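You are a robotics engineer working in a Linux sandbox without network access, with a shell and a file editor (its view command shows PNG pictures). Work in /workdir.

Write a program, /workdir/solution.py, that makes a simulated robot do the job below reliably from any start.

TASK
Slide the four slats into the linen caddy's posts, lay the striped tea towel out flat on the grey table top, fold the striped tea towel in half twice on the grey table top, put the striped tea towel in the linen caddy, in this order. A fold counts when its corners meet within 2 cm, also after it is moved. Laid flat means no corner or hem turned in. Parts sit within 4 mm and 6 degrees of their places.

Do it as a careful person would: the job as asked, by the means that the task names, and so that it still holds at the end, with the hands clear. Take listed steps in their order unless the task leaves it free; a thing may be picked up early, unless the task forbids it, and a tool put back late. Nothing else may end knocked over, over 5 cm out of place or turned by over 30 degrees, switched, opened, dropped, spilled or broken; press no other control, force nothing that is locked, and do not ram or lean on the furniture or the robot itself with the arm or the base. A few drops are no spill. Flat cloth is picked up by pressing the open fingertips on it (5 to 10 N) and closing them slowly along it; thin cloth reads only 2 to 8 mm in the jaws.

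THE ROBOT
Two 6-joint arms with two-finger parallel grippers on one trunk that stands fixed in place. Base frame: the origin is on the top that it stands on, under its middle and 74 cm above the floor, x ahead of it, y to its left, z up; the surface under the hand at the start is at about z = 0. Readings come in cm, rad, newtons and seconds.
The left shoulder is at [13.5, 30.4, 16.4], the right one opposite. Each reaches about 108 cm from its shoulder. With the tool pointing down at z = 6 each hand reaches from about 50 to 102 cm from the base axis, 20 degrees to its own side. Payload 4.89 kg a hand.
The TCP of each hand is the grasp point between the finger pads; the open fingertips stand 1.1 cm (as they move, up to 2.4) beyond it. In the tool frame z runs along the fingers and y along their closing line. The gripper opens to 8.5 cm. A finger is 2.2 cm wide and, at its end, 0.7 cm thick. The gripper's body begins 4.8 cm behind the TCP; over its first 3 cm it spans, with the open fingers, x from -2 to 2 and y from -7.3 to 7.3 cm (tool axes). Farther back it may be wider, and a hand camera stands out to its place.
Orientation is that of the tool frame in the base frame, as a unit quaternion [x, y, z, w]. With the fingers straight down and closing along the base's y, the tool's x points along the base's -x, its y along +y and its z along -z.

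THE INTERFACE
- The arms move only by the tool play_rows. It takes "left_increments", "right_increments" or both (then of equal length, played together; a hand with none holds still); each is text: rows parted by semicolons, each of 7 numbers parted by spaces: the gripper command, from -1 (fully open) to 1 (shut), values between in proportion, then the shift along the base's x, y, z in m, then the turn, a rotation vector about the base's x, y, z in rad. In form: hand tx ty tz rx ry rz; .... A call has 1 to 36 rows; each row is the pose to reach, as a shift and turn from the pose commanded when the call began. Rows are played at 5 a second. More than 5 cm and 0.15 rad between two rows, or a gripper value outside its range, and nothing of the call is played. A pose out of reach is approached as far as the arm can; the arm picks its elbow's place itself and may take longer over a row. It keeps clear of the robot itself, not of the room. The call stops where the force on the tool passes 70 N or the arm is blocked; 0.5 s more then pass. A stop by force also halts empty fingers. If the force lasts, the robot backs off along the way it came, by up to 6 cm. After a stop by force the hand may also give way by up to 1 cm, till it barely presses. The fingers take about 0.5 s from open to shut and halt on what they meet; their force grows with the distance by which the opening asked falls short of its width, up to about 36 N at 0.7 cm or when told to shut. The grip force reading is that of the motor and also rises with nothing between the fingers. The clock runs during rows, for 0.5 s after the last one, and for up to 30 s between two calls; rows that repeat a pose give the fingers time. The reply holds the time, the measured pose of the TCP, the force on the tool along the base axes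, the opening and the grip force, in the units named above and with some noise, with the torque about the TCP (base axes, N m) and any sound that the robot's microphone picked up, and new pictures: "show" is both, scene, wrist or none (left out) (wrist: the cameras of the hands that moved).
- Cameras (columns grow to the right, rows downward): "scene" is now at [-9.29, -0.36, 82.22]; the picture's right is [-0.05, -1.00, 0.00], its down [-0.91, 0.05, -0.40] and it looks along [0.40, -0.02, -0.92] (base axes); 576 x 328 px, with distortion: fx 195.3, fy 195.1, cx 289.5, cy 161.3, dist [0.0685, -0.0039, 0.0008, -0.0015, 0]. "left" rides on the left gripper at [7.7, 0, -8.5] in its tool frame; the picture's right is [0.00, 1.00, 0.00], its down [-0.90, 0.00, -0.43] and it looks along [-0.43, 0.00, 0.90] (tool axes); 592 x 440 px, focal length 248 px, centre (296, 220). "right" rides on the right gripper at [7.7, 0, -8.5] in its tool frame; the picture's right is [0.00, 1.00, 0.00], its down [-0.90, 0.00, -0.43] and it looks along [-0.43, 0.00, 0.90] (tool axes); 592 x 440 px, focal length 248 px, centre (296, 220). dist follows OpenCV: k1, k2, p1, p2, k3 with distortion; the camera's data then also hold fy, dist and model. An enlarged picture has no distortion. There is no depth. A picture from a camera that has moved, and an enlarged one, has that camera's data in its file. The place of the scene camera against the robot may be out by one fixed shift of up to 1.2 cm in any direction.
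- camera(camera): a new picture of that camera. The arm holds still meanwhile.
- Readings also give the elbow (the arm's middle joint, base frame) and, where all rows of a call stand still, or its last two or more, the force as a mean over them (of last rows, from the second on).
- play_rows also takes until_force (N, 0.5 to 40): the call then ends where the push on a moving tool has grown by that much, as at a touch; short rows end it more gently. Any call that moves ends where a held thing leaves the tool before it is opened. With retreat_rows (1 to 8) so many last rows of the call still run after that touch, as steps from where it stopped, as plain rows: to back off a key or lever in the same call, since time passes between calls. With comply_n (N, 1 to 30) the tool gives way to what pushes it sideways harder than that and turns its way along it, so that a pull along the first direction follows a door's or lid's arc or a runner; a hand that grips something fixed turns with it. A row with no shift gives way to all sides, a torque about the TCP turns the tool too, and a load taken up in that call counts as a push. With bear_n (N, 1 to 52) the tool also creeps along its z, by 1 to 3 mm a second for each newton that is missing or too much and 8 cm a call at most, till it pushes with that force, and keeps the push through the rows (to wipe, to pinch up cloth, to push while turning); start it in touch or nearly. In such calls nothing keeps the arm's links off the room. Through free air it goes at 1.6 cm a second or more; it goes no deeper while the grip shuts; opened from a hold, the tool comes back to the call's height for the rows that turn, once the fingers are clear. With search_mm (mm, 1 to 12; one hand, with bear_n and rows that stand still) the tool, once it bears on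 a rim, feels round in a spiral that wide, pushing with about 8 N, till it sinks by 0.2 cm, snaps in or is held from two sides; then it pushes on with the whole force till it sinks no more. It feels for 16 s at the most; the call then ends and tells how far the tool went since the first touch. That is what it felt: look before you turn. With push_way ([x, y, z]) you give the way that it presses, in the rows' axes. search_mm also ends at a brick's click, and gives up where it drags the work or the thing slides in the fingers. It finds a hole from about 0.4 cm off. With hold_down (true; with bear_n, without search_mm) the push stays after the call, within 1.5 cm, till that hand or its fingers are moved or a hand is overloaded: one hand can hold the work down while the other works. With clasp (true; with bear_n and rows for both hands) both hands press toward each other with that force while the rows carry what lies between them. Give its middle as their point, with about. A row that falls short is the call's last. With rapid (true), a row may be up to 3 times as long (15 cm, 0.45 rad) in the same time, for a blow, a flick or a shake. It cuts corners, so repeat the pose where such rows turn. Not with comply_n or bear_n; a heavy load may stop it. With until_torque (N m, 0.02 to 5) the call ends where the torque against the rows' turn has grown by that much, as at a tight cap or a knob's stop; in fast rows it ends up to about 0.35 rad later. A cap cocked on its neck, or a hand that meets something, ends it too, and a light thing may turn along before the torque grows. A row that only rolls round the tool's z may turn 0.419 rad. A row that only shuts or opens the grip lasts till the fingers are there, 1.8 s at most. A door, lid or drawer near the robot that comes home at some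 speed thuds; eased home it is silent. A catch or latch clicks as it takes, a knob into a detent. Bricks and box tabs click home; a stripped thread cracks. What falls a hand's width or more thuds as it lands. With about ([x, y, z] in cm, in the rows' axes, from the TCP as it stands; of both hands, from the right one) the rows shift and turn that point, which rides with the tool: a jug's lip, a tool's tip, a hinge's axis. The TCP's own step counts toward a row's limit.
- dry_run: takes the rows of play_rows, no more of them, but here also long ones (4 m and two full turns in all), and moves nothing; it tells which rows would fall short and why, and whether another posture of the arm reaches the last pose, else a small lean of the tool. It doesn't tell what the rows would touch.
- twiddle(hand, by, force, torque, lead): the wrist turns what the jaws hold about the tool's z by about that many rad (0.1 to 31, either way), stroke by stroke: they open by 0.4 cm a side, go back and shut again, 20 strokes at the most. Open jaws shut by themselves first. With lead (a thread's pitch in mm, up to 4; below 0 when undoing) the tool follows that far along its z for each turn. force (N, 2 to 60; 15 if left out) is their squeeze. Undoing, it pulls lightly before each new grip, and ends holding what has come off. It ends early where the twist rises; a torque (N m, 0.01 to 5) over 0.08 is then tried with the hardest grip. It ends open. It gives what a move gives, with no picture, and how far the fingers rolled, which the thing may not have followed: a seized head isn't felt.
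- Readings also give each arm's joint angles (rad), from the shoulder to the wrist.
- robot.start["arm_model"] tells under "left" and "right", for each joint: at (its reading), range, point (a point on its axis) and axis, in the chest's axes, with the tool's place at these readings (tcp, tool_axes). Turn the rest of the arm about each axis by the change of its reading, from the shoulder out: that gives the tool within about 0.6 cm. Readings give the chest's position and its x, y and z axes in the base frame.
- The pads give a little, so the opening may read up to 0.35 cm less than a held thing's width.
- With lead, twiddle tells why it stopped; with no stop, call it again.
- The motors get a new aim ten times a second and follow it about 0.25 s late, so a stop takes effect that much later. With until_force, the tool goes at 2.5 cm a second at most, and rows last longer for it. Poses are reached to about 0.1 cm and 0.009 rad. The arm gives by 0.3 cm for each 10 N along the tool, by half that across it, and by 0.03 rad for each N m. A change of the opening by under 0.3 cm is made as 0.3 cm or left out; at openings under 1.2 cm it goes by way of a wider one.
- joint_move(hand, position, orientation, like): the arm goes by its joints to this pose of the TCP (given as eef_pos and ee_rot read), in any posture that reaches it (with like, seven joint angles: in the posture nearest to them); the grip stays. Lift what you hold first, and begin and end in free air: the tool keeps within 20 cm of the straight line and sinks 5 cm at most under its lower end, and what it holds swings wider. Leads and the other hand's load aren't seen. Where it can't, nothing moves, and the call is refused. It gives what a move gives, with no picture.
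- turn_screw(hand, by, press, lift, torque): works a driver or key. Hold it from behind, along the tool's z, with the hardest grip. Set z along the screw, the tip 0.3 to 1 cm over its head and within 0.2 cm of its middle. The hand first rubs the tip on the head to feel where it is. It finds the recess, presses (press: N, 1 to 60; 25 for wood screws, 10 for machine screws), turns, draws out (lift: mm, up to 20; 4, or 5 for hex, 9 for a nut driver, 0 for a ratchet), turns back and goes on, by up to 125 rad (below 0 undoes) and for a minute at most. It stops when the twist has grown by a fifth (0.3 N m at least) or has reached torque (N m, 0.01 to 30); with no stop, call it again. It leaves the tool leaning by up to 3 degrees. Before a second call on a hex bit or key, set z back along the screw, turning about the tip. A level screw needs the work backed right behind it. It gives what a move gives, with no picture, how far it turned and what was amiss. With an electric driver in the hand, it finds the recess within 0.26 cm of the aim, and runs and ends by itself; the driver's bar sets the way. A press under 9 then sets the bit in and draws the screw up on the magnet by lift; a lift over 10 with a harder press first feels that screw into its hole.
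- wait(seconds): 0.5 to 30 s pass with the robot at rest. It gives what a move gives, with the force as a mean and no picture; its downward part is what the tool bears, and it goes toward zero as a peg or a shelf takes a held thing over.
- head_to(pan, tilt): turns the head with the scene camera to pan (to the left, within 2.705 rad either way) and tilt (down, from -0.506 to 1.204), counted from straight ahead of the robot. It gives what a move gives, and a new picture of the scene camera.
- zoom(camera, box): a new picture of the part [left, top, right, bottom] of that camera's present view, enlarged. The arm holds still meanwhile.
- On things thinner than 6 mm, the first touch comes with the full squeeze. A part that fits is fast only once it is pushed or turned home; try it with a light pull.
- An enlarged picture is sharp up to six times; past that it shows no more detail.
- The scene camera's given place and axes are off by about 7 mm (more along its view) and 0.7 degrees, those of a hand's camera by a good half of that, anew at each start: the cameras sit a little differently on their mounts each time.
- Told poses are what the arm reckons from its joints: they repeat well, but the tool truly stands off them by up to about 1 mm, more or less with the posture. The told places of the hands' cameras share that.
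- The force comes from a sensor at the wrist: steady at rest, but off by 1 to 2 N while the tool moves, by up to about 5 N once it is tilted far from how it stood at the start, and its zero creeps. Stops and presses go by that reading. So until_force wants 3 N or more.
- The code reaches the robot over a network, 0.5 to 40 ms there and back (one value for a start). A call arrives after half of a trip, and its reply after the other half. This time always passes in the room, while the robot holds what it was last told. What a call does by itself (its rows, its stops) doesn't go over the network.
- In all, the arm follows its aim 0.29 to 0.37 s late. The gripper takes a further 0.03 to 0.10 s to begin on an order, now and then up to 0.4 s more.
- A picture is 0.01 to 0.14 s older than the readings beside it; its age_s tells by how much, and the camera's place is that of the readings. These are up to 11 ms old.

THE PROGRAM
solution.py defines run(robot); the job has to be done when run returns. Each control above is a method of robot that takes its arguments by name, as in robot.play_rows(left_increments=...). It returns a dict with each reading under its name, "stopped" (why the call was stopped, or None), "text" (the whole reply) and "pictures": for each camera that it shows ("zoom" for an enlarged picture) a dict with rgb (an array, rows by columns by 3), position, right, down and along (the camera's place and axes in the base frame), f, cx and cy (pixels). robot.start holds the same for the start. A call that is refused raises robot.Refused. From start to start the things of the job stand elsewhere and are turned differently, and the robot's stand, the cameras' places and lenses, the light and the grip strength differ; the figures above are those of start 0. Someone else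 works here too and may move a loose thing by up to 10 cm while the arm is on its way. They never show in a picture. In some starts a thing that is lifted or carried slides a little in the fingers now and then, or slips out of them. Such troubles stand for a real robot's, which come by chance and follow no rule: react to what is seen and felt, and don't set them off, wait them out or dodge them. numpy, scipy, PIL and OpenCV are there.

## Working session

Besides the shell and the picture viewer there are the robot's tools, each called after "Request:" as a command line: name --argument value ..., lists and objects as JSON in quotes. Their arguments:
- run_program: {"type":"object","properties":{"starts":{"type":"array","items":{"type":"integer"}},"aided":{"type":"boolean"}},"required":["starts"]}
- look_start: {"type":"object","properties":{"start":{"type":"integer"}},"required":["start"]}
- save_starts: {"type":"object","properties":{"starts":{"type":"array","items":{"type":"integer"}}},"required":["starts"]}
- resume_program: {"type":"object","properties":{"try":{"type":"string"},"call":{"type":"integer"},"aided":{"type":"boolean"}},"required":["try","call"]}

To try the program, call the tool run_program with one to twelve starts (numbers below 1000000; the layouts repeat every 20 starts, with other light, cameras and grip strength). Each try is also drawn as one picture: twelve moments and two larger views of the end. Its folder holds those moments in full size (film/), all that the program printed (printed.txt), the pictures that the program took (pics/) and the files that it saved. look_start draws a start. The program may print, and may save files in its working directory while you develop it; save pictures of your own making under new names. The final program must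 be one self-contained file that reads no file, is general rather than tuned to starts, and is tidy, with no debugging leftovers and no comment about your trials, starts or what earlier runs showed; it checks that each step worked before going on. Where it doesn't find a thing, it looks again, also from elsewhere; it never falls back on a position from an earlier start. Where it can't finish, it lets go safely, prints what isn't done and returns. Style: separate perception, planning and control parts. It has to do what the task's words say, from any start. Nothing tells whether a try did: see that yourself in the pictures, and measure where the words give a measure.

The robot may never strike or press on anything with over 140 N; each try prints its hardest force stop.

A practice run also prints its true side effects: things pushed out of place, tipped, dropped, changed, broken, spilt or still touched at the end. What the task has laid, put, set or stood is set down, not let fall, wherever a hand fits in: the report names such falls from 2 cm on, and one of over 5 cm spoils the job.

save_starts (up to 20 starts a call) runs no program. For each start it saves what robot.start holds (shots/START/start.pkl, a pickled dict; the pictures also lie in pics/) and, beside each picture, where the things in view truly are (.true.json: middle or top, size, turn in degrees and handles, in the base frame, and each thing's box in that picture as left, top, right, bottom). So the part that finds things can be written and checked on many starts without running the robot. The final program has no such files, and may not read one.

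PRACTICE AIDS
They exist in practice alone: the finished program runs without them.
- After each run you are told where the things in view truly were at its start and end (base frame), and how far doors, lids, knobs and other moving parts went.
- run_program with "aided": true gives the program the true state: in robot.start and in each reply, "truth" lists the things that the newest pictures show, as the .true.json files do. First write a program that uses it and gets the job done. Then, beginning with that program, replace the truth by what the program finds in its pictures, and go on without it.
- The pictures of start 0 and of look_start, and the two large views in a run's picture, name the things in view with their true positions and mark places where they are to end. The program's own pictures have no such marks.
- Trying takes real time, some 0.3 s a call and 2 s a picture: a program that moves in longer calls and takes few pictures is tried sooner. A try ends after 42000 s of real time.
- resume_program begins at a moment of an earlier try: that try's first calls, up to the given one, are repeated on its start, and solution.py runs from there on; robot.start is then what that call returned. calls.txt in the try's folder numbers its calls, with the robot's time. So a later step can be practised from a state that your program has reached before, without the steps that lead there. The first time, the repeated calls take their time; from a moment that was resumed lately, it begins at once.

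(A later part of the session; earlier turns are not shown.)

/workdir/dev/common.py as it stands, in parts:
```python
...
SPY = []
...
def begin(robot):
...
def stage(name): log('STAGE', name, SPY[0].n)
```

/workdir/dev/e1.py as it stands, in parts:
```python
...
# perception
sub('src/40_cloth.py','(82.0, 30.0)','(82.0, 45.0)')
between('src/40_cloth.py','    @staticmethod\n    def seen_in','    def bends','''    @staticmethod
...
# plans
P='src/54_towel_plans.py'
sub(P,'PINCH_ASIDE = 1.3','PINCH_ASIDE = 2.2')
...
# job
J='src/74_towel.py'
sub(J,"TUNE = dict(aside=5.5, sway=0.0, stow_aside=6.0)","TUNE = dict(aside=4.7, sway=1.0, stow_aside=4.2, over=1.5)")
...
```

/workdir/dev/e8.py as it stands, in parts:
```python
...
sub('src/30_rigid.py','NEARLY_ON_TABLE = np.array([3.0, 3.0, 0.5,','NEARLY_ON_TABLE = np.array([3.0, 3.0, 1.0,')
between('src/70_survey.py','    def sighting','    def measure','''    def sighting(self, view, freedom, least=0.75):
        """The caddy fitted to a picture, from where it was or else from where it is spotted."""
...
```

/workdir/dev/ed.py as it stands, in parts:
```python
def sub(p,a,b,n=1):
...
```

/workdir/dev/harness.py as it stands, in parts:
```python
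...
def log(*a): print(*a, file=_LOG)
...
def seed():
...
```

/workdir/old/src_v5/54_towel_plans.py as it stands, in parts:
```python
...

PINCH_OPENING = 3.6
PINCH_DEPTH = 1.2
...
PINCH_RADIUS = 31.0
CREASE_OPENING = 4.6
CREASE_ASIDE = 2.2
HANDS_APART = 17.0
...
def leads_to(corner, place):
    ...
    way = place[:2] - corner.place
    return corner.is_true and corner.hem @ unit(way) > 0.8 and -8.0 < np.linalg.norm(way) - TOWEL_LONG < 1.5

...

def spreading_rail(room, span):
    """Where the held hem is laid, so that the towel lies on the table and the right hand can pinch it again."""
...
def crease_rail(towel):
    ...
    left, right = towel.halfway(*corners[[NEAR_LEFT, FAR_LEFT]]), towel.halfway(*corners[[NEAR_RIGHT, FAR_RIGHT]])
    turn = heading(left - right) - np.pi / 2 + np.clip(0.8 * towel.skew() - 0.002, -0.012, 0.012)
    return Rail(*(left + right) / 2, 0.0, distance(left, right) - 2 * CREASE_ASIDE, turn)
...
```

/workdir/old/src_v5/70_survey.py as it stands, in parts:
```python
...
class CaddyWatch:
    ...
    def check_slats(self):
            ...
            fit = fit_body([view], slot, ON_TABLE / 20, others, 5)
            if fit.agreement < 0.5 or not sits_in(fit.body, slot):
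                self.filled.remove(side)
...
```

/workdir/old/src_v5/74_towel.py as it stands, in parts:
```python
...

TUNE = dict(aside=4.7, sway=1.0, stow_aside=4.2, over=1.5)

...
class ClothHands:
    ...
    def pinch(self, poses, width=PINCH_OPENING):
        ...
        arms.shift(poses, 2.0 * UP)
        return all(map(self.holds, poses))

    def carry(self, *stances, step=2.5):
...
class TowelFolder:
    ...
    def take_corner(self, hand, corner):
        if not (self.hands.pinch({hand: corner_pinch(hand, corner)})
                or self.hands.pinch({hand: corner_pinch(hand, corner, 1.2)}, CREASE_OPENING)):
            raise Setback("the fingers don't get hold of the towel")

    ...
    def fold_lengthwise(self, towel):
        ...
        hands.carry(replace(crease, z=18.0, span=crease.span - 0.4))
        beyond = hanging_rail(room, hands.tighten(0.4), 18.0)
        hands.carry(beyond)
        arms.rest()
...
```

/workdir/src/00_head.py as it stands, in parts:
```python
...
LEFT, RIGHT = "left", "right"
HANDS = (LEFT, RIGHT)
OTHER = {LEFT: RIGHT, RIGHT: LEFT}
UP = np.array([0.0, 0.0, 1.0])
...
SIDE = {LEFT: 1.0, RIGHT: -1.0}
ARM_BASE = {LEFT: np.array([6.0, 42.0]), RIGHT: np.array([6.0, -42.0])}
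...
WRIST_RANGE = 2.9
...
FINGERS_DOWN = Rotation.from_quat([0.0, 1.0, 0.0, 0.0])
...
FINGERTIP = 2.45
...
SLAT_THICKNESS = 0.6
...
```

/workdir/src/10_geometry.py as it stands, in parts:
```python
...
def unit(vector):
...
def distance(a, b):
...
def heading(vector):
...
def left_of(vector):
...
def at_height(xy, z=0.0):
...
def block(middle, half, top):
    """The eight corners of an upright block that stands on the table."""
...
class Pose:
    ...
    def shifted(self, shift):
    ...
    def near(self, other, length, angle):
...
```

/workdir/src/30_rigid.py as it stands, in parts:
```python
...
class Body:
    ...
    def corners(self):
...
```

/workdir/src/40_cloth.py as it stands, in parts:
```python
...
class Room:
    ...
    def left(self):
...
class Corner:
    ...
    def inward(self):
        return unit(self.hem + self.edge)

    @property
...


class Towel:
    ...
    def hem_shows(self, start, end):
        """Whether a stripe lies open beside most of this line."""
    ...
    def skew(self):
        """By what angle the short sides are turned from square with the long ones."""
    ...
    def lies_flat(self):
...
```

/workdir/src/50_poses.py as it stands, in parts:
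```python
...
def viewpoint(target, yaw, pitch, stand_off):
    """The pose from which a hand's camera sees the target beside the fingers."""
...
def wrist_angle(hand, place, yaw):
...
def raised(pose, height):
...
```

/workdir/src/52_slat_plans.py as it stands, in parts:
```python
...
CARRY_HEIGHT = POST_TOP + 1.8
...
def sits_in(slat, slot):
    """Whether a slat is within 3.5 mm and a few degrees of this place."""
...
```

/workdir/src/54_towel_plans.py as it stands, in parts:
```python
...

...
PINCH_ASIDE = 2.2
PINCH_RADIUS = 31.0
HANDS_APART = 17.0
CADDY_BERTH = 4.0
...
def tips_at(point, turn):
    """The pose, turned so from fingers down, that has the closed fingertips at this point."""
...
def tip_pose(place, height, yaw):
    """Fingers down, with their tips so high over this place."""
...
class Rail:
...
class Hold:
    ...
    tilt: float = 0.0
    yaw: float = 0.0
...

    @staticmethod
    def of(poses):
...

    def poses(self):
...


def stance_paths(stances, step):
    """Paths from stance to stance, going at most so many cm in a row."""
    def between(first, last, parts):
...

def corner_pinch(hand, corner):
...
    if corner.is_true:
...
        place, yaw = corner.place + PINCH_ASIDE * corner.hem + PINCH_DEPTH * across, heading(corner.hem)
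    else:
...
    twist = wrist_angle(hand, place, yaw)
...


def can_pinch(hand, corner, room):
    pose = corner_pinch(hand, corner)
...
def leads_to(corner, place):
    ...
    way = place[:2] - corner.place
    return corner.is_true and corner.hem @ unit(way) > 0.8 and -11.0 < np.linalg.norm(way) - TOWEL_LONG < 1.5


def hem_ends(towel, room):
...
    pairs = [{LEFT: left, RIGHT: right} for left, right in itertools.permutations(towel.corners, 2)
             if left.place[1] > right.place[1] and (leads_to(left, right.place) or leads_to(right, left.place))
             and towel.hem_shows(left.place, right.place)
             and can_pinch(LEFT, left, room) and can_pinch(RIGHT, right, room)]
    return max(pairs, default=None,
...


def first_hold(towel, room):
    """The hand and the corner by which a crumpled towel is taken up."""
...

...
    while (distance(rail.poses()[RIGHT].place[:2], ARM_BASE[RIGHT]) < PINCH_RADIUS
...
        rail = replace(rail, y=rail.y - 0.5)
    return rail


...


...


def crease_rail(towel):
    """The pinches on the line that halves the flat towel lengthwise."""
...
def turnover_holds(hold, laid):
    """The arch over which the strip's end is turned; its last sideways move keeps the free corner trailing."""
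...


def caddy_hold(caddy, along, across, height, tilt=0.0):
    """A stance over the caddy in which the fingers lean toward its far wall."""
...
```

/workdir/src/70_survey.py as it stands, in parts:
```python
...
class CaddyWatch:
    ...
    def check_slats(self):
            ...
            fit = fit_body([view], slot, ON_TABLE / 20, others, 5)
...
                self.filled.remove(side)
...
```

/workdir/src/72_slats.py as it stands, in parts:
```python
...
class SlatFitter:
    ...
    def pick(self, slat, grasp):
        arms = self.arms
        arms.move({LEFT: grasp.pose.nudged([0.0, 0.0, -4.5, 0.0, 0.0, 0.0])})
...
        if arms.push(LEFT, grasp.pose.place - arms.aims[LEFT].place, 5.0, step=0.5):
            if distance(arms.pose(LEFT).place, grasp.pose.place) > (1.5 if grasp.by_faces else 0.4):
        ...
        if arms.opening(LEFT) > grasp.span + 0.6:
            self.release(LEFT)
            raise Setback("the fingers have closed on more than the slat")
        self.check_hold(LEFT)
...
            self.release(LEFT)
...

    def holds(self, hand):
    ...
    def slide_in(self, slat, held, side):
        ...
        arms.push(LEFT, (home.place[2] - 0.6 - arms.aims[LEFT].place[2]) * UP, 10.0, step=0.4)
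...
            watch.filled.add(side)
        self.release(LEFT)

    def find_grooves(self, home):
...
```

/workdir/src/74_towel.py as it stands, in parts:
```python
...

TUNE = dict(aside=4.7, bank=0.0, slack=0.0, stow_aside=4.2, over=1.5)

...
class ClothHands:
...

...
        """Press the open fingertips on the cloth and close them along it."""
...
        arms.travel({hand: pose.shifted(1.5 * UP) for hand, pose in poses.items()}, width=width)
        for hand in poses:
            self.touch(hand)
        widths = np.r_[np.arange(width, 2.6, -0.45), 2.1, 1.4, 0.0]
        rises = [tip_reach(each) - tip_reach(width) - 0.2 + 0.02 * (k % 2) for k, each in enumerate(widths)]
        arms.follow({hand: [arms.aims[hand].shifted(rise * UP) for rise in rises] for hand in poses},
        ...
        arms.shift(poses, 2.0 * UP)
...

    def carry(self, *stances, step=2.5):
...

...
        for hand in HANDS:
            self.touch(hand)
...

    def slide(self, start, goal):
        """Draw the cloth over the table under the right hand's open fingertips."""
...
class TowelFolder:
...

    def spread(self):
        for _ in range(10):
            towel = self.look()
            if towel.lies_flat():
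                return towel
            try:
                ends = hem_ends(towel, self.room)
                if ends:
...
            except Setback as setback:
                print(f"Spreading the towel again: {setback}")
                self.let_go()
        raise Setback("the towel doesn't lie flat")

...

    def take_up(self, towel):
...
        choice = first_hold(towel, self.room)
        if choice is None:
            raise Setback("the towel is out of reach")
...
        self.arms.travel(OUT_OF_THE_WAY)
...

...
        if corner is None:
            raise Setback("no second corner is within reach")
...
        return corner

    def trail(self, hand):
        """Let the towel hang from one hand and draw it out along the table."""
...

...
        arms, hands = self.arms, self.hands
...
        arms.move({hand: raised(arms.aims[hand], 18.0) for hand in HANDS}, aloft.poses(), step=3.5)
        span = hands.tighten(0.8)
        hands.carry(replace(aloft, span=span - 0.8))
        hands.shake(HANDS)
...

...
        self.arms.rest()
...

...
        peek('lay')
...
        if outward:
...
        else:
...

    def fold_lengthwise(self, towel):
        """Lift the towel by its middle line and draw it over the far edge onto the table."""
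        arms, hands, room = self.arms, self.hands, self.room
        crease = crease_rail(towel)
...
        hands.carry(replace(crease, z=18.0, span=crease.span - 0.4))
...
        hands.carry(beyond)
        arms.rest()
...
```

View /workdir/v/a.png

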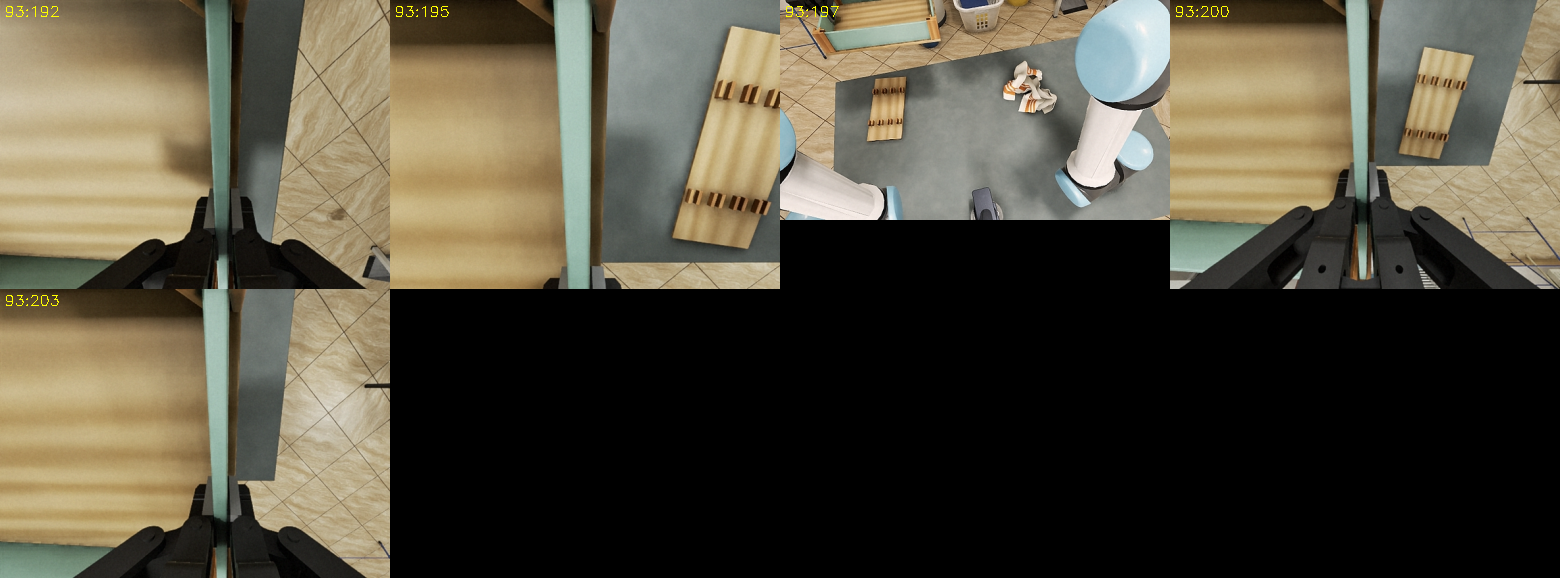

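```bash
cd /workdir && rm -rf old/src_v5 && cp -r src old/src_v5 && cd dev && cat > e2.py <<'E'
from ed import *
# slats
sub('src/70_survey.py','if fit.agreement < 0.5 or not sits_in(fit.body, slot):','if fit.agreement < 0.5 or not fit.body.pose.near(slot.pose, SLAT_THICKNESS + 0.2, 0.1):')
S='src/72_slats.py'
sub(S,'''        self.check_hold(LEFT)
        self.carry(LEFT, arms.aims[LEFT].shifted((CARRY_HEIGHT - slat.corners()[:, 2].min()) * UP))
''','''        self.check_hold(LEFT)
        start = arms.aims[LEFT]
        self.carry(LEFT, start.shifted(1.5 * UP))
        if arms.force(LEFT)[2] < unladen - 4.0:
            arms.move({LEFT: start}, step=0.5)
            self.release(LEFT)
            raise Setback("the slat doesn't come up alone")
        self.carry(LEFT, start.shifted((CARRY_HEIGHT - slat.corners()[:, 2].min()) * UP))
''')
sub(S,'''-4.5, 0.0, 0.0, 0.0])})
''','''-4.5, 0.0, 0.0, 0.0])})
        unladen = arms.force(LEFT)[2]
''')
sub(S,'''        self.release(LEFT)
        watch.filled.add(side)
''','''        if self.holds(LEFT) and abs(arms.pose(LEFT).place[2] - home.place[2]) < 0.3:
            watch.filled.add(side)
        self.release(LEFT)
''')
# towel plans
P='src/54_towel_plans.py'
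between(P,'PINCH_OPENING = 3.6','HANDS_APART','''PINCH_OPENING = 4.6
PINCH_DEPTH = 5.6
PINCH_ASIDE = 2.2
PINCH_RADIUS = 31.0
''')
between(P,'def corner_pinch','def can_pinch','''def corner_pinch(hand, corner):
    """A pinch well inside a corner, since the jaws leave a crease that would turn the corner up."""
    if corner.is_true:
        across = corner.handedness * left_of(corner.hem)
        place, yaw = corner.place + PINCH_ASIDE * corner.hem + PINCH_DEPTH * across, heading(corner.hem)
    else:
        place, yaw = corner.place + 4.5 * corner.inward, heading(corner.inward)
    twist = wrist_angle(hand, place, yaw)
    return tip_pose(place, 0.0, yaw + np.clip(twist, 0.1 - WRIST_RANGE, WRIST_RANGE - 0.1) - twist)


''')
sub(P,'CREASE_OPENING','PINCH_OPENING',0); sub(P,'CREASE_ASIDE','PINCH_ASIDE',0)
sub('src/40_cloth.py','''        return unit(self.hem + self.edge)
''','''        return unit(self.hem + self.edge)

    @property
    def handedness(self):
        """1 if the towel lies to the left of the hem, else -1."""
        return float(np.sign(left_of(self.hem) @ self.edge))
''')
between(P,'def hem_ends','def first_hold','''def hem_ends(towel, room):
    """The two ends of a hem that lies open, one for each hand; clear corners and the farther hem are best."""
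    pairs = [{LEFT: left, RIGHT: right} for left, right in itertools.permutations(towel.corners, 2)
             if left.place[1] > right.place[1] and (leads_to(left, right.place) or leads_to(right, left.place))
             and towel.hem_shows(left.place, right.place)
             and can_pinch(LEFT, left, room) and can_pinch(RIGHT, right, room)]
    return max(pairs, default=None,
               key=lambda pair: (pair[LEFT].is_true and pair[RIGHT].is_true, pair[LEFT].place[0]))


''')
sub(P,'-8.0 < np.linalg.norm(way)','-11.0 < np.linalg.norm(way)')
between(P,'def spreading_rail','def crease_rail','''def near_rail(room, span, x, height):
    """A stance on the robot's side of the table, so far to the right that the right arm isn't cramped."""
    rail = replace(hanging_rail(room, span, height), x=x, lean=0.0)
    while (distance(rail.poses()[RIGHT].place[:2], ARM_BASE[RIGHT]) < PINCH_RADIUS
           and rail.y - span / 2 > room.right + 4.0 and rail.y + span / 2 > -20.0):
        rail = replace(rail, y=rail.y - 0.5)
    return rail


def inward_rails(room, span):
    """The way on which a hanging towel is drawn over the far edge onto the table, its flap laid toward the robot."""
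    beyond, end = hanging_rail(room, span, 31.0), near_rail(room, span, room.far - 26.0, 4.8)
    return [beyond, replace(beyond, x=beyond.x - 2.0, z=16.0), end, replace(end, z=3.0), replace(end, x=end.x + 3.0, z=0.8)]


def outward_rails(room, span):
    """The way on which a hanging towel is laid out away from the robot, until its flap hangs over the far edge."""
    start, end = near_rail(room, span, max(room.far - 34.0, 31.0), 27.0), hanging_rail(room, span, 4.8)
    return [start, replace(end, x=room.far - 4.0), replace(end, x=room.far), replace(end, x=room.far - 0.5, z=1.0)]


''')
sub(P,''' + np.clip(0.8 * towel.skew() - 0.002, -0.012, 0.012)''','')
between(P,'''    yaw: float = 0.0

    @static''','def stance_paths','''    yaw: float = 0.0
    bank: float = 0.0

    @staticmethod
    def of(poses):
        yaw, bank, tilt = (poses[RIGHT].turn * FINGERS_DOWN.inv()).as_euler("ZYX")
        return Hold(*poses[RIGHT].outward(FINGERTIP * UP), tilt, yaw, bank)

    def poses(self):
        return {RIGHT: tips_at((self.x, self.y, self.z), Rotation.from_euler("ZYX", [self.yaw, self.bank, self.tilt]))}


''')
between(P,'    arch = [','def caddy_hold','''    arch = [(0.2, 10.0, 0.6, 0.0), (0.5, 18.5, 0.0, 0.0), (0.7, 15.0, -0.9, 0.5), (0.85, 11.0, -1.25, 1.0), (0.96, 6.0, -1.15, 0.0)]
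    return [Hold(hold.x + part * (laid.x - hold.x), hold.y + part * (laid.y - hold.y), height, tilt, 0.0, TUNE['bank'] * bank)
            for part, height, tilt, bank in arch] + [laid]


''')
J='src/74_towel.py'
sub(J,"sway=1.0,","bank=0.0, slack=0.0,")
between(J,'    def pinch','        rises','''    def pinch(self, poses):
        """Press the open fingertips on the cloth and close them along it."""
        arms, width = self.arms, PINCH_OPENING
        arms.travel({hand: pose.shifted(1.5 * UP) for hand, pose in poses.items()}, width=width)
        for hand in poses:
            self.touch(hand)
        widths = np.r_[np.arange(width, 2.6, -0.45), 2.1, 1.4, 0.0]
''')
sub(J,'        return all(map(self.holds, poses))\n','        self.check(poses)\n')
sub(J,'    def slide(self','''    def draw_in(self, rail, length):
        """Press both hands' fingertips on the cloth and draw it toward the robot."""
        self.arms.travel(replace(rail, z=1.8).poses(), height=7.0, width=1.5)
        for hand in HANDS:
            self.touch(hand)
        self.arms.shift(HANDS, -0.12 * UP)
        self.arms.shift(HANDS, [-length, 0.0, 0.0], step=1.5)
        self.arms.shift(HANDS, 4.0 * UP)

    def slide(self''')
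between(J,'    def spread','    def trail','''    def spread(self):
        for _ in range(10):
            towel = self.look()
            if towel.lies_flat():
                return towel
            try:
                ends = hem_ends(towel, self.room)
                if ends:
                    self.take(ends)
                self.lay_out(ends or self.take_up(towel))
            except Setback as setback:
                print(f"Spreading the towel again: {setback}")
                self.let_go()
        raise Setback("the towel doesn't lie flat")

    def take(self, corners):
        self.hands.pinch({hand: corner_pinch(hand, corner) for hand, corner in corners.items()})

    def take_up(self, towel):
        """Draw the towel out from corner to corner, until the hands hold the ends of a hem; returns the last hold."""
        choice = first_hold(towel, self.room)
        if choice is None:
            raise Setback("the towel is out of reach")
        first, second = choice[0], OTHER[choice[0]]
        self.arms.travel(OUT_OF_THE_WAY)
        self.take(dict([choice]))
        self.trail(first)
        corner = self.take_another(second)
        if leads_to(corner, self.arms.aims[first].place):
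            return {second: corner}
        self.lay(inward_rails(self.room, self.stretch()))
        self.arms.grip([first], PINCH_OPENING)
        return {first: self.take_another(first)}

    def take_another(self, hand):
        corner = second_hold(self.look(hand), self.room, hand, self.arms.aims[OTHER[hand]].place)
        if corner is None:
            raise Setback("no second corner is within reach")
        self.take({hand: corner})
        return corner

''')
between(J,'    def lay_out','        hands.carry(replace(crease, z=18.0','''    def stretch(self):
        """Lift the towel, draw it taut between the hands and shake it out; returns their span."""
        arms, hands = self.arms, self.hands
        aloft = near_rail(self.room, Rail.of(arms.aims).span - 1.0, 48.0, 36.0)
        arms.move({hand: raised(arms.aims[hand], 18.0) for hand in HANDS}, aloft.poses(), step=3.5)
        span = hands.tighten(0.8)
        hands.carry(replace(aloft, span=span - 0.8))
        hands.shake(HANDS)
        return span - 0.4

    def lay(self, rails):
        self.hands.carry(rails[0], step=3.0)
        self.arms.rest()
        self.hands.carry(*rails[1:])

    def lay_out(self, corners):
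        """Lay the towel out so that the flap beyond the fingers leads, and draw it smooth."""
        span = self.stretch()
        outward = sum(SIDE[hand] * corner.handedness * corner.score for hand, corner in corners.items()) < 0.0
        rails = (outward_rails if outward else inward_rails)(self.room, span)
        self.lay(rails)
        peek('lay')
        self.arms.grip(HANDS, PINCH_OPENING)
        peek('open')
        if outward:
            self.hands.draw_in(replace(rails[-1], x=rails[-1].x - 18.0, span=span - 4.0, lean=0.0), 10.0)
        else:
            self.hands.draw_in(replace(rails[-1], x=rails[-1].x - 2.0), 6.0)

    def fold_lengthwise(self, towel):
        """Lift the towel by its middle line and draw it over the far edge onto the table."""
        arms, hands, room = self.arms, self.hands, self.room
        crease = crease_rail(towel)
        hands.pinch(crease.poses())
''')
sub(J,'''        beyond = hanging_rail(room, hands.tighten(0.4), 18.0)
''','''        peek('hang')
        taut = hands.tighten(0.4)
        for slack in (0.0, 0.5, 1.5, -0.3, TUNE['slack']):
            hands.carry(replace(crease, z=18.0, span=taut - slack))
            peek('hang%d' % (10 * slack + 10))
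        beyond = hanging_rail(room, taut - TUNE['slack'], 18.0)
''')
sub(J,''', CREASE_OPENING)
        self.hands.check([RIGHT])''',')')
E
python3 e2.py && cat > y4.py <<'E'
T0 = time.time()
def closeups(f, place):
    f.watch.view_from(RIGHT, viewpoint(at_height(place - [3, 3]), 0.0, 0.15, 28.0), block(place - [3, 3], (7, 8), 0))
def peek(tag=''):
    s = SPY[0]; p = np.array(s.last['right_eef_pos']); tip = Pose(p, Rotation.from_quat(s.last['right_ee_rot'])).outward(FINGERTIP * UP); log('TEST', tag, tip, s.last['right_opening'])
    if tag.startswith(('lay', 'open', 'hang')) and tag != 'hanging': SPY[1].look('scene', block((p[0] - 5, -30), (20, 26), 5))
    elif tag in ('hanging', 'wall', 'in'): SPY[1].look('scene', np.r_[block(p, (15, 18), 0), [p + [0, 0, 5]]])
    else: SPY[1].look(RIGHT, SPY[1].arms.pose(RIGHT).outward(block((-1, 0), (8, 7), 0.1) + [0, 0, 3]))
def go(robot):
    arms, cams, watch, f = begin(robot)
    arms.grip(HANDS, 2.2)
    watch.search(); watch.calibrate(RIGHT)
    for h in HANDS: log('CORR', h, *cams.corrections[h])
    stage('slats')
    look = f.look
    def timed(*a):
        if time.time() - T0 > 30 * 60: raise SystemError('too slow')
        return look(*a)
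    f.look = timed
    TUNE['bank'] = [0.0, -0.6][seed() % 2]; TUNE['aside'] = [4.7, 6.2][seed() // 2 % 2]; TUNE['slack'] = [0.0, 0.5, 1.2][seed() // 4 % 3]; log('TEST', TUNE)
    t = f.spread(); log('TEST skew', t.skew()); stage('flat')
    t = f.fold_lengthwise(t); stage('fold1')
    t = f.fold_across(t); stage('fold2')
E
sed -i 's/f.take_hem(hem_ends(T\[0\],f.room,False)); f.lay_out()/e=hem_ends(T[0],f.room); f.take(e); f.lay_out(e); f.take(e); f.lay_out({})/' smoke.py && python3 smoke.py | cut -c1-100 | grep -v "^\[" && cd .. && ./build.sh y4
```

```text
far left [np.float64(69.13400000000001), np.float64(-10.350000000000003), np.float64(33.422000000000
75.80000000000001
105.70000000000006
148.10000000000008
210.6000000000001 [37.507 14.593 13.   ]
far left [np.float64(74.255), np.float64(-1.908000000000001), np.float64(33.438)]
75.80000000000001
105.70000000000006
148.10000000000008
far right [np.float64(69.21700000000003), np.float64(15.839999999999982), np.float64(31.258000000000
209.60000000000014 [44.454 23.297 13.   ]
2012 solution.py
```

Request:
run_program --starts '[96,97,98,99,100,101,102,103,104,105,106,107]' --aided true

```text
start 96: the program ran to its end; ended at 359 s after 160 calls; force stops 0; side effects: striped tea towel on the floor; picture: runs/060_start96/film.png
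truly, at the start (base frame, cm): linen caddy middle [45.5, 7.5, 3.2], turned 90.0 degrees; long green slat middle [46.4, 24.2, 3.3], turned 180.0 degrees; short green slat middle [46.4, 27.6, 3.3], turned 180.0 degrees; short green slat middle [46.4, 31.0, 3.3], turned 180.0 degrees; long green slat middle [46.5, 34.4, 3.3], turned 180.0 degrees; striped tea towel middle [44.3, -27.4, 2.1], its own corners [[32.4, -29.8, 0.1], [35.9, -20.3, 0.1], [41.0, -20.1, 0.1], [53.1, -34.0, 0.1]], 21% lying open; grey table top top [27.0, -11.0, 0.0], turned 90.0 degrees; linen caddy top [45.5, 7.5, 0.8], turned 90.0 degrees; slat rack middle [46.4, 29.3, 1.1], turned 90.0 degrees
truly, at the end (base frame, cm): linen caddy middle [45.5, 7.5, 3.2], turned 90.0 degrees; long green slat middle [46.4, 24.2, 3.3], turned 180.0 degrees; short green slat middle [46.4, 27.6, 3.3], turned 180.0 degrees; short green slat middle [46.4, 31.0, 3.3], turned 180.0 degrees; long green slat middle [46.5, 34.4, 3.3], turned 180.0 degrees; grey table top top [27.0, -11.0, 0.0], turned 90.0 degrees; linen caddy top [45.5, 7.5, 0.8], turned 90.0 degrees; slat rack middle [46.4, 29.3, 1.1], turned 90.0 degrees
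Spreading the towel again: stopped in row 19 (left hand): the held thing left the tool; the commanded pose is now the measured one
FAILED the towel is not to be seen

start 97: the program crashed; ended at 502 s after 231 calls; force stops 0; side effects: none; picture: runs/060_start97/film.png
truly, at the start (base frame, cm): linen caddy middle [45.5, 7.5, 3.2], turned 90.0 degrees; long green slat middle [43.5, 23.1, 3.3], turned 179.0 degrees; short green slat middle [43.6, 26.5, 3.3], turned 179.0 degrees; short green slat middle [43.6, 29.9, 3.3], turned 179.0 degrees; long green slat middle [43.6, 33.3, 3.3], turned 179.0 degrees; striped tea towel middle [44.3, -27.4, 2.1], its own corners [[32.4, -29.8, 0.1], [35.9, -20.3, 0.1], [41.0, -20.1, 0.1], [53.1, -34.0, 0.1]], 21% lying open; grey table top top [27.0, -11.0, 0.0], turned 90.0 degrees; linen caddy top [45.5, 7.5, 0.8], turned 90.0 degrees; slat rack middle [43.6, 28.2, 1.1], turned 89.0 degrees
truly, at the end (base frame, cm): linen caddy middle [45.5, 7.5, 3.2], turned 90.0 degrees; long green slat middle [43.5, 23.1, 3.3], turned 179.0 degrees; short green slat middle [43.6, 26.5, 3.3], turned 179.0 degrees; short green slat middle [43.6, 29.9, 3.3], turned 179.0 degrees; long green slat middle [43.6, 33.3, 3.3], turned 179.0 degrees; striped tea towel middle [48.6, -38.4, 0.6], its own corners [[55.0, -27.6, 0.7], [55.5, -28.4, 1.0], [54.6, -26.4, 0.1], [55.5, -27.2, 0.6]], 28% lying open; grey table top top [27.0, -11.0, 0.0], turned 90.0 degrees; linen caddy top [45.5, 7.5, 0.8], turned 90.0 degrees; slat rack middle [43.6, 28.2, 1.1], turned 89.0 degrees
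Traceback (most recent call last):
  File "solution.py", line 1983, in run
    try: go(robot)
         ~~^^^^^^^
  File "solution.py", line 2012, in go
    t = f.fold_across(t); stage('fold2')
  File "solution.py", line 1860, in fold_across
    return self.look()
           ~~~~~~~~~^^
  File "solution.py", line 2006, in timed
    if time.time() - T0 > 30 * 60: raise SystemError('too slow')
                                   ^^^^^^^^^^^^^^^^^^^^^^^^^^^^^
SystemError: too slow

start 98: the program crashed; ended at 520 s after 257 calls; force stops 0; side effects: none; picture: runs/060_start98/film.png
truly, at the start (base frame, cm): linen caddy middle [45.5, 7.5, 3.2], turned 90.0 degrees; long green slat middle [45.8, 23.0, 3.3], turned -177.0 degrees; short green slat middle [45.6, 26.4, 3.3], turned -177.0 degrees; short green slat middle [45.5, 29.8, 3.3], turned -177.0 degrees; long green slat middle [45.3, 33.2, 3.3], turned -177.0 degrees; striped tea towel middle [44.3, -27.4, 2.1], its own corners [[32.4, -29.8, 0.1], [35.9, -20.3, 0.1], [41.0, -20.1, 0.1], [53.1, -34.0, 0.1]], 21% lying open; grey table top top [27.0, -11.0, 0.0], turned 90.0 degrees; linen caddy top [45.5, 7.5, 0.8], turned 90.0 degrees; slat rack middle [45.5, 28.1, 1.1], turned 93.0 degrees
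truly, at the end (base frame, cm): linen caddy middle [45.5, 7.5, 3.2], turned 90.0 degrees; long green slat middle [45.8, 23.0, 3.3], turned -177.0 degrees; short green slat middle [45.6, 26.4, 3.3], turned -177.0 degrees; short green slat middle [45.5, 29.8, 3.3], turned -177.0 degrees; long green slat middle [45.3, 33.2, 3.3], turned -177.0 degrees; striped tea towel middle [48.4, -32.6, 0.2], its own corners [[55.1, -56.3, 0.1], [55.5, -55.4, 0.1], [55.4, -9.7, 0.3], [54.5, -11.9, 2.4]], 53% lying open; grey table top top [27.0, -11.0, 0.0], turned 90.0 degrees; linen caddy top [45.5, 7.5, 0.8], turned 90.0 degrees; slat rack middle [45.5, 28.1, 1.1], turned 93.0 degrees
Traceback (most recent call last):
  File "solution.py", line 1983, in run
    try: go(robot)
         ~~^^^^^^^
  File "solution.py", line 2011, in go
    t = f.fold_lengthwise(t); stage('fold1')
  File "solution.py", line 1842, in fold_lengthwise
    return self.look()
           ~~~~~~~~~^^
  File "solution.py", line 2006, in timed
    if time.time() - T0 > 30 * 60: raise SystemError('too slow')
                                   ^^^^^^^^^^^^^^^^^^^^^^^^^^^^^
SystemError: too slow

start 99: the program crashed; ended at 529 s after 253 calls; force stops 0; side effects: none; picture: runs/060_start99/film.png
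truly, at the start (base frame, cm): linen caddy middle [49.2, 6.7, 3.2], turned 93.0 degrees; long green slat middle [49.6, 23.0, 3.3], turned 179.0 degrees; short green slat middle [49.6, 26.4, 3.3], turned 179.0 degrees; short green slat middle [49.6, 29.8, 3.3], turned 179.0 degrees; long green slat middle [49.7, 33.2, 3.3], turned 179.0 degrees; striped tea towel middle [44.3, -27.4, 2.1], its own corners [[32.4, -29.8, 0.1], [35.9, -20.3, 0.1], [41.0, -20.1, 0.1], [53.1, -34.0, 0.1]], 21% lying open; grey table top top [27.0, -11.0, 0.0], turned 90.0 degrees; linen caddy top [49.2, 6.7, 0.8], turned 93.0 degrees; slat rack middle [49.6, 28.1, 1.1], turned 89.0 degrees
truly, at the end (base frame, cm): linen caddy middle [49.2, 6.7, 3.2], turned 93.0 degrees; long green slat middle [49.6, 23.0, 3.3], turned 179.0 degrees; short green slat middle [49.6, 26.4, 3.3], turned 179.0 degrees; short green slat middle [49.6, 29.8, 3.3], turned 179.0 degrees; long green slat middle [49.7, 33.2, 3.3], turned 179.0 degrees; striped tea towel middle [47.0, -33.8, 0.2], its own corners [[50.7, -58.2, 0.1], [53.3, -57.1, 0.1], [55.3, -11.2, 0.1], [55.4, -13.2, 1.5]], 53% lying open; grey table top top [27.0, -11.0, 0.0], turned 90.0 degrees; linen caddy top [49.2, 6.7, 0.8], turned 93.0 degrees; slat rack middle [49.6, 28.1, 1.1], turned 89.0 degrees
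Traceback (most recent call last):
  File "solution.py", line 1983, in run
    try: go(robot)
         ~~^^^^^^^
  File "solution.py", line 2011, in go
    t = f.fold_lengthwise(t); stage('fold1')
  File "solution.py", line 1842, in fold_lengthwise
    return self.look()
           ~~~~~~~~~^^
  File "solution.py", line 2006, in timed
    if time.time() - T0 > 30 * 60: raise SystemError('too slow')
                                   ^^^^^^^^^^^^^^^^^^^^^^^^^^^^^
SystemError: too slow

start 100: the program crashed; ended at 517 s after 241 calls; force stops 0; side effects: none; picture: runs/060_start100/film.png
truly, at the start (base frame, cm): linen caddy middle [49.1, 16.6, 3.2], turned 97.0 degrees; long green slat middle [45.5, 32.9, 3.3], turned -180.0 degrees; short green slat middle [45.5, 36.3, 3.3], turned -180.0 degrees; short green slat middle [45.5, 39.7, 3.3], turned -180.0 degrees; long green slat middle [45.5, 43.1, 3.3], turned -180.0 degrees; striped tea towel middle [44.3, -17.4, 2.1], its own corners [[32.4, -19.8, 0.1], [35.9, -10.3, 0.1], [41.0, -10.1, 0.1], [53.1, -24.0, 0.1]], 21% lying open; grey table top top [27.0, -1.0, 0.0], turned 90.0 degrees; linen caddy top [49.1, 16.6, 0.8], turned 97.0 degrees; slat rack middle [45.5, 38.0, 1.1], turned 90.0 degrees
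truly, at the end (base frame, cm): linen caddy middle [49.1, 16.6, 3.2], turned 97.0 degrees; long green slat middle [45.5, 32.9, 3.3], turned -180.0 degrees; short green slat middle [45.5, 36.3, 3.3], turned -180.0 degrees; short green slat middle [45.5, 39.7, 3.3], turned -180.0 degrees; long green slat middle [45.5, 43.1, 3.3], turned -180.0 degrees; striped tea towel middle [46.0, -22.3, 0.3], its own corners [[33.7, -46.6, 0.2], [62.2, -43.8, 0.1], [58.3, 1.5, 0.1], [33.2, -1.8, 0.1]], 88% lying open; grey table top top [27.0, -1.0, 0.0], turned 90.0 degrees; linen caddy top [49.1, 16.6, 0.8], turned 97.0 degrees; slat rack middle [45.5, 38.0, 1.1], turned 90.0 degrees
Spreading the towel again: the towel is not in the fingers
Spreading the towel again: the towel is not in the fingers
Traceback (most recent call last):
  File "solution.py", line 1983, in run
    try: go(robot)
         ~~^^^^^^^
  File "solution.py", line 2010, in go
    t = f.spread(); log('TEST skew', t.skew()); stage('flat')
  File "solution.py", line 1744, in spread
    towel = self.look()
  File "solution.py", line 2006, in timed
    if time.time() - T0 > 30 * 60: raise SystemError('too slow')
                                   ^^^^^^^^^^^^^^^^^^^^^^^^^^^^^
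SystemError: too slow

start 101: the program crashed; ended at 470 s after 230 calls; force stops 0; side effects: none; picture: runs/060_start101/film.png
truly, at the start (base frame, cm): linen caddy middle [46.4, 8.1, 3.2], turned 91.0 degrees; long green slat middle [46.7, 23.8, 3.3], turned -177.0 degrees; short green slat middle [46.6, 27.2, 3.3], turned -177.0 degrees; short green slat middle [46.4, 30.5, 3.3], turned -177.0 degrees; long green slat middle [46.2, 33.9, 3.3], turned -177.0 degrees; striped tea towel middle [44.3, -27.4, 2.1], its own corners [[32.4, -29.8, 0.1], [35.9, -20.3, 0.1], [41.0, -20.1, 0.1], [53.1, -34.0, 0.1]], 21% lying open; grey table top top [27.0, -11.0, 0.0], turned 90.0 degrees; linen caddy top [46.4, 8.1, 0.8], turned 91.0 degrees; slat rack middle [46.5, 28.9, 1.1], turned 93.0 degrees
truly, at the end (base frame, cm): linen caddy middle [46.4, 8.1, 3.2], turned 91.0 degrees; long green slat middle [46.7, 23.8, 3.3], turned -177.0 degrees; short green slat middle [46.6, 27.2, 3.3], turned -177.0 degrees; short green slat middle [46.4, 30.5, 3.3], turned -177.0 degrees; long green slat middle [46.2, 33.9, 3.3], turned -177.0 degrees; striped tea towel middle [48.3, -31.4, 0.3], its own corners [[54.8, -55.1, 1.1], [55.4, -54.5, 0.1], [55.3, -8.6, 0.1], [54.9, -10.5, 1.5]], 52% lying open; grey table top top [27.0, -11.0, 0.0], turned 90.0 degrees; linen caddy top [46.4, 8.1, 0.8], turned 91.0 degrees; slat rack middle [46.5, 28.9, 1.1], turned 93.0 degrees
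Traceback (most recent call last):
  File "solution.py", line 1983, in run
    try: go(robot)
         ~~^^^^^^^
  File "solution.py", line 2011, in go
    t = f.fold_lengthwise(t); stage('fold1')
  File "solution.py", line 1842, in fold_lengthwise
    return self.look()
           ~~~~~~~~~^^
  File "solution.py", line 2006, in timed
    if time.time() - T0 > 30 * 60: raise SystemError('too slow')
                                   ^^^^^^^^^^^^^^^^^^^^^^^^^^^^^
SystemError: too slow

start 102: the program crashed; ended at 462 s after 235 calls; force stops 0; side effects: none; picture: runs/060_start102/film.png
truly, at the start (base frame, cm): linen caddy middle [46.8, 7.6, 3.2], turned 90.0 degrees; long green slat middle [46.1, 24.2, 3.3], turned 174.0 degrees; short green slat middle [46.5, 27.6, 3.3], turned 174.0 degrees; short green slat middle [46.9, 30.9, 3.3], turned 174.0 degrees; long green slat middle [47.2, 34.3, 3.3], turned 174.0 degrees; striped tea towel middle [44.3, -27.4, 2.1], its own corners [[32.4, -29.8, 0.1], [35.9, -20.3, 0.1], [41.0, -20.1, 0.1], [53.1, -34.0, 0.1]], 21% lying open; grey table top top [27.0, -11.0, 0.0], turned 90.0 degrees; linen caddy top [46.8, 7.6, 0.8], turned 90.0 degrees; slat rack middle [46.7, 29.3, 1.1], turned 84.0 degrees
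truly, at the end (base frame, cm): linen caddy middle [46.8, 7.6, 3.2], turned 90.0 degrees; long green slat middle [46.1, 24.2, 3.3], turned 174.0 degrees; short green slat middle [46.5, 27.6, 3.3], turned 174.0 degrees; short green slat middle [46.9, 30.9, 3.3], turned 174.0 degrees; long green slat middle [47.2, 34.3, 3.3], turned 174.0 degrees; striped tea towel middle [46.3, -33.4, 0.3], its own corners [[32.8, -47.4, 0.1], [61.1, -56.3, 0.1], [61.0, -10.9, 0.1], [29.8, -13.2, 0.2]], 93% lying open; grey table top top [27.0, -11.0, 0.0], turned 90.0 degrees; linen caddy top [46.8, 7.6, 0.8], turned 90.0 degrees; slat rack middle [46.7, 29.3, 1.1], turned 84.0 degrees
Traceback (most recent call last):
  File "solution.py", line 1983, in run
    try: go(robot)
         ~~^^^^^^^
  File "solution.py", line 2010, in go
    t = f.spread(); log('TEST skew', t.skew()); stage('flat')
  File "solution.py", line 1744, in spread
    towel = self.look()
  File "solution.py", line 2006, in timed
    if time.time() - T0 > 30 * 60: raise SystemError('too slow')
                                   ^^^^^^^^^^^^^^^^^^^^^^^^^^^^^
SystemError: too slow

start 103: the program crashed; ended at 506 s after 207 calls; force stops 0; side effects: none; picture: runs/060_start103/film.png
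truly, at the start (base frame, cm): linen caddy middle [46.7, 8.1, 3.2], turned 89.0 degrees; long green slat middle [48.4, 23.9, 3.3], turned -178.0 degrees; short green slat middle [48.3, 27.3, 3.3], turned -178.0 degrees; short green slat middle [48.2, 30.7, 3.3], turned -178.0 degrees; long green slat middle [48.1, 34.1, 3.3], turned -178.0 degrees; striped tea towel middle [44.3, -27.4, 2.1], its own corners [[32.4, -29.8, 0.1], [35.9, -20.3, 0.1], [41.0, -20.1, 0.1], [53.1, -34.0, 0.1]], 21% lying open; grey table top top [27.0, -11.0, 0.0], turned 90.0 degrees; linen caddy top [46.7, 8.1, 0.8], turned 89.0 degrees; slat rack middle [48.2, 29.0, 1.1], turned 92.0 degrees
truly, at the end (base frame, cm): linen caddy middle [46.7, 8.1, 3.2], turned 89.0 degrees; long green slat middle [48.4, 23.9, 3.3], turned -178.0 degrees; short green slat middle [48.3, 27.3, 3.3], turned -178.0 degrees; short green slat middle [48.2, 30.7, 3.3], turned -178.0 degrees; long green slat middle [48.1, 34.1, 3.3], turned -178.0 degrees; striped tea towel middle [49.1, -35.9, 0.7], its own corners [[39.9, -10.4, 0.1], [61.7, -19.2, 1.2], [55.1, -59.9, 0.1], [43.8, -51.3, 0.1]], 62% lying open; grey table top top [27.0, -11.0, 0.0], turned 90.0 degrees; linen caddy top [46.7, 8.1, 0.8], turned 89.0 degrees; slat rack middle [48.2, 29.0, 1.1], turned 92.0 degrees
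Spreading the towel again: the towel is not in the fingers
Spreading the towel again: the towel is not in the fingers
Spreading the towel again: the towel is not in the fingers
Spreading the towel again: the towel is not in the fingers
Spreading the towel again: the towel is not in the fingers
Spreading the towel again: the towel is not in the fingers
Spreading the towel again: the towel is not in the fingers
Traceback (most recent call last):
  File "solution.py", line 1983, in run
    try: go(robot)
         ~~^^^^^^^
  File "solution.py", line 2010, in go
    t = f.spread(); log('TEST skew', t.skew()); stage('flat')
  File "solution.py", line 1744, in spread
    towel = self.look()
  File "solution.py", line 2006, in timed
    if time.time() - T0 > 30 * 60: raise SystemError('too slow')
                                   ^^^^^^^^^^^^^^^^^^^^^^^^^^^^^
SystemError: too slow

start 104: the program crashed; ended at 515 s after 269 calls; force stops 0; side effects: none; picture: runs/060_start104/film.png
truly, at the start (base frame, cm): linen caddy middle [54.1, 16.8, 3.2], turned 93.0 degrees; long green slat middle [47.8, 34.2, 3.3], turned -173.0 degrees; short green slat middle [47.4, 37.6, 3.3], turned -173.0 degrees; short green slat middle [47.0, 41.0, 3.3], turned -173.0 degrees; long green slat middle [46.6, 44.3, 3.3], turned -173.0 degrees; striped tea towel middle [49.3, -17.4, 2.1], its own corners [[37.4, -19.8, 0.1], [40.9, -10.3, 0.1], [46.0, -10.1, 0.1], [58.1, -24.0, 0.1]], 21% lying open; grey table top top [32.0, -1.0, 0.0], turned 90.0 degrees; linen caddy top [54.1, 16.8, 0.8], turned 93.0 degrees; slat rack middle [47.2, 39.3, 1.1], turned 97.0 degrees
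truly, at the end (base frame, cm): linen caddy middle [54.1, 16.8, 3.2], turned 93.0 degrees; long green slat middle [47.8, 34.2, 3.3], turned -173.0 degrees; short green slat middle [47.4, 37.6, 3.3], turned -173.0 degrees; short green slat middle [47.0, 41.0, 3.3], turned -173.0 degrees; long green slat middle [46.6, 44.3, 3.3], turned -173.0 degrees; striped tea towel middle [64.4, -27.5, 0.7], its own corners [[43.3, -43.0, 0.4], [72.3, -44.7, 2.0], [69.5, -3.4, 0.6], [58.5, -20.3, 0.1]], 44% lying open; grey table top top [32.0, -1.0, 0.0], turned 90.0 degrees; linen caddy top [54.1, 16.8, 0.8], turned 93.0 degrees; slat rack middle [47.2, 39.3, 1.1], turned 97.0 degrees
Traceback (most recent call last):
  File "solution.py", line 1983, in run
    try: go(robot)
         ~~^^^^^^^
  File "solution.py", line 2010, in go
    t = f.spread(); log('TEST skew', t.skew()); stage('flat')
  File "solution.py", line 1744, in spread
    towel = self.look()
  File "solution.py", line 2006, in timed
    if time.time() - T0 > 30 * 60: raise SystemError('too slow')
                                   ^^^^^^^^^^^^^^^^^^^^^^^^^^^^^
SystemError: too slow

start 105: the program crashed; ended at 501 s after 229 calls; force stops 0; side effects: none; picture: runs/060_start105/film.png
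truly, at the start (base frame, cm): linen caddy middle [45.5, 7.5, 3.2], turned 90.0 degrees; long green slat middle [42.3, 23.8, 3.3], turned 176.0 degrees; short green slat middle [42.6, 27.2, 3.3], turned 176.0 degrees; short green slat middle [42.8, 30.6, 3.3], turned 176.0 degrees; long green slat middle [43.0, 34.0, 3.3], turned 176.0 degrees; striped tea towel middle [44.3, -27.4, 2.1], its own corners [[32.4, -29.8, 0.1], [35.9, -20.3, 0.1], [41.0, -20.1, 0.1], [53.1, -34.0, 0.1]], 21% lying open; grey table top top [27.0, -11.0, 0.0], turned 90.0 degrees; linen caddy top [45.5, 7.5, 0.8], turned 90.0 degrees; slat rack middle [42.7, 28.9, 1.1], turned 86.0 degrees
truly, at the end (base frame, cm): linen caddy middle [45.5, 7.5, 3.2], turned 90.0 degrees; long green slat middle [42.3, 23.8, 3.3], turned 176.0 degrees; short green slat middle [42.6, 27.2, 3.3], turned 176.0 degrees; short green slat middle [42.8, 30.6, 3.3], turned 176.0 degrees; long green slat middle [43.0, 34.0, 3.3], turned 176.0 degrees; striped tea towel middle [49.7, -31.2, 0.1], its own corners [[34.5, -55.1, 0.3], [65.4, -53.5, 0.1], [64.5, -8.2, 0.1], [36.2, -11.8, 0.1]], 99% lying open; grey table top top [27.0, -11.0, 0.0], turned 90.0 degrees; linen caddy top [45.5, 7.5, 0.8], turned 90.0 degrees; slat rack middle [42.7, 28.9, 1.1], turned 86.0 degrees
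Traceback (most recent call last):
  File "solution.py", line 1983, in run
    try: go(robot)
         ~~^^^^^^^
  File "solution.py", line 2010, in go
    t = f.spread(); log('TEST skew', t.skew()); stage('flat')
  File "solution.py", line 1744, in spread
    towel = self.look()
  File "solution.py", line 2006, in timed
    if time.time() - T0 > 30 * 60: raise SystemError('too slow')
                                   ^^^^^^^^^^^^^^^^^^^^^^^^^^^^^
SystemError: too slow

start 106: the program crashed; ended at 523 s after 240 calls; force stops 0; side effects: none; picture: runs/060_start106/film.png
truly, at the start (base frame, cm): linen caddy middle [45.5, 7.5, 3.2], turned 90.0 degrees; long green slat middle [44.4, 23.2, 3.3], turned -176.0 degrees; short green slat middle [44.2, 26.6, 3.3], turned -176.0 degrees; short green slat middle [44.0, 30.0, 3.3], turned -176.0 degrees; long green slat middle [43.8, 33.4, 3.3], turned -176.0 degrees; striped tea towel middle [44.3, -27.4, 2.1], its own corners [[32.4, -29.8, 0.1], [35.9, -20.3, 0.1], [41.0, -20.1, 0.1], [53.1, -34.0, 0.1]], 21% lying open; grey table top top [27.0, -11.0, 0.0], turned 90.0 degrees; linen caddy top [45.5, 7.5, 0.8], turned 90.0 degrees; slat rack middle [44.1, 28.3, 1.1], turned 94.0 degrees
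truly, at the end (base frame, cm): linen caddy middle [45.5, 7.5, 3.2], turned 90.0 degrees; long green slat middle [44.4, 23.2, 3.3], turned -176.0 degrees; short green slat middle [44.2, 26.6, 3.3], turned -176.0 degrees; short green slat middle [44.0, 30.0, 3.3], turned -176.0 degrees; long green slat middle [43.8, 33.4, 3.3], turned -176.0 degrees; striped tea towel middle [49.7, -30.6, 0.1], its own corners [[65.0, -53.9, 0.9], [33.9, -53.6, 0.1], [34.4, -8.1, 0.1], [65.8, -8.6, 0.1]], 100% lying open; grey table top top [27.0, -11.0, 0.0], turned 90.0 degrees; linen caddy top [45.5, 7.5, 0.8], turned 90.0 degrees; slat rack middle [44.1, 28.3, 1.1], turned 94.0 degrees
Traceback (most recent call last):
  File "solution.py", line 1983, in run
    try: go(robot)
         ~~^^^^^^^
  File "solution.py", line 2010, in go
    t = f.spread(); log('TEST skew', t.skew()); stage('flat')
  File "solution.py", line 1744, in spread
    towel = self.look()
  File "solution.py", line 2006, in timed
    if time.time() - T0 > 30 * 60: raise SystemError('too slow')
                                   ^^^^^^^^^^^^^^^^^^^^^^^^^^^^^
SystemError: too slow

start 107: the program crashed; ended at 513 s after 247 calls; force stops 0; side effects: none; picture: runs/060_start107/film.png
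truly, at the start (base frame, cm): linen caddy middle [40.5, 7.5, 3.2], turned 90.0 degrees; long green slat middle [42.6, 23.0, 3.3], turned -178.0 degrees; short green slat middle [42.5, 26.4, 3.3], turned -178.0 degrees; short green slat middle [42.4, 29.8, 3.3], turned -178.0 degrees; long green slat middle [42.3, 33.2, 3.3], turned -178.0 degrees; striped tea towel middle [39.3, -27.4, 2.1], its own corners [[27.4, -29.8, 0.1], [30.9, -20.3, 0.1], [36.0, -20.1, 0.1], [48.1, -34.0, 0.1]], 21% lying open; grey table top top [22.0, -11.0, 0.0], turned 90.0 degrees; linen caddy top [40.5, 7.5, 0.8], turned 90.0 degrees; slat rack middle [42.4, 28.1, 1.1], turned 92.0 degrees
truly, at the end (base frame, cm): linen caddy middle [40.5, 7.5, 3.2], turned 90.0 degrees; long green slat middle [42.6, 23.0, 3.3], turned -178.0 degrees; short green slat middle [42.5, 26.4, 3.3], turned -178.0 degrees; short green slat middle [42.4, 29.8, 3.3], turned -178.0 degrees; long green slat middle [42.3, 33.2, 3.3], turned -178.0 degrees; striped tea towel middle [58.0, -33.4, 0.7], its own corners [[47.7, -57.5, 0.1], [60.2, -52.8, 0.1], [57.4, -7.8, 0.4], [47.9, -25.8, 0.1]], 41% lying open; grey table top top [22.0, -11.0, 0.0], turned 90.0 degrees; linen caddy top [40.5, 7.5, 0.8], turned 90.0 degrees; slat rack middle [42.4, 28.1, 1.1], turned 92.0 degrees
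Spreading the towel again: the towel is not in the fingers
Traceback (most recent call last):
  File "solution.py", line 1983, in run
    try: go(robot)
         ~~^^^^^^^
  File "solution.py", line 2010, in go
    t = f.spread(); log('TEST skew', t.skew()); stage('flat')
  File "solution.py", line 1744, in spread
    towel = self.look()
  File "solution.py", line 2006, in timed
    if time.time() - T0 > 30 * 60: raise SystemError('too slow')
                                   ^^^^^^^^^^^^^^^^^^^^^^^^^^^^^
SystemError: too slow
```

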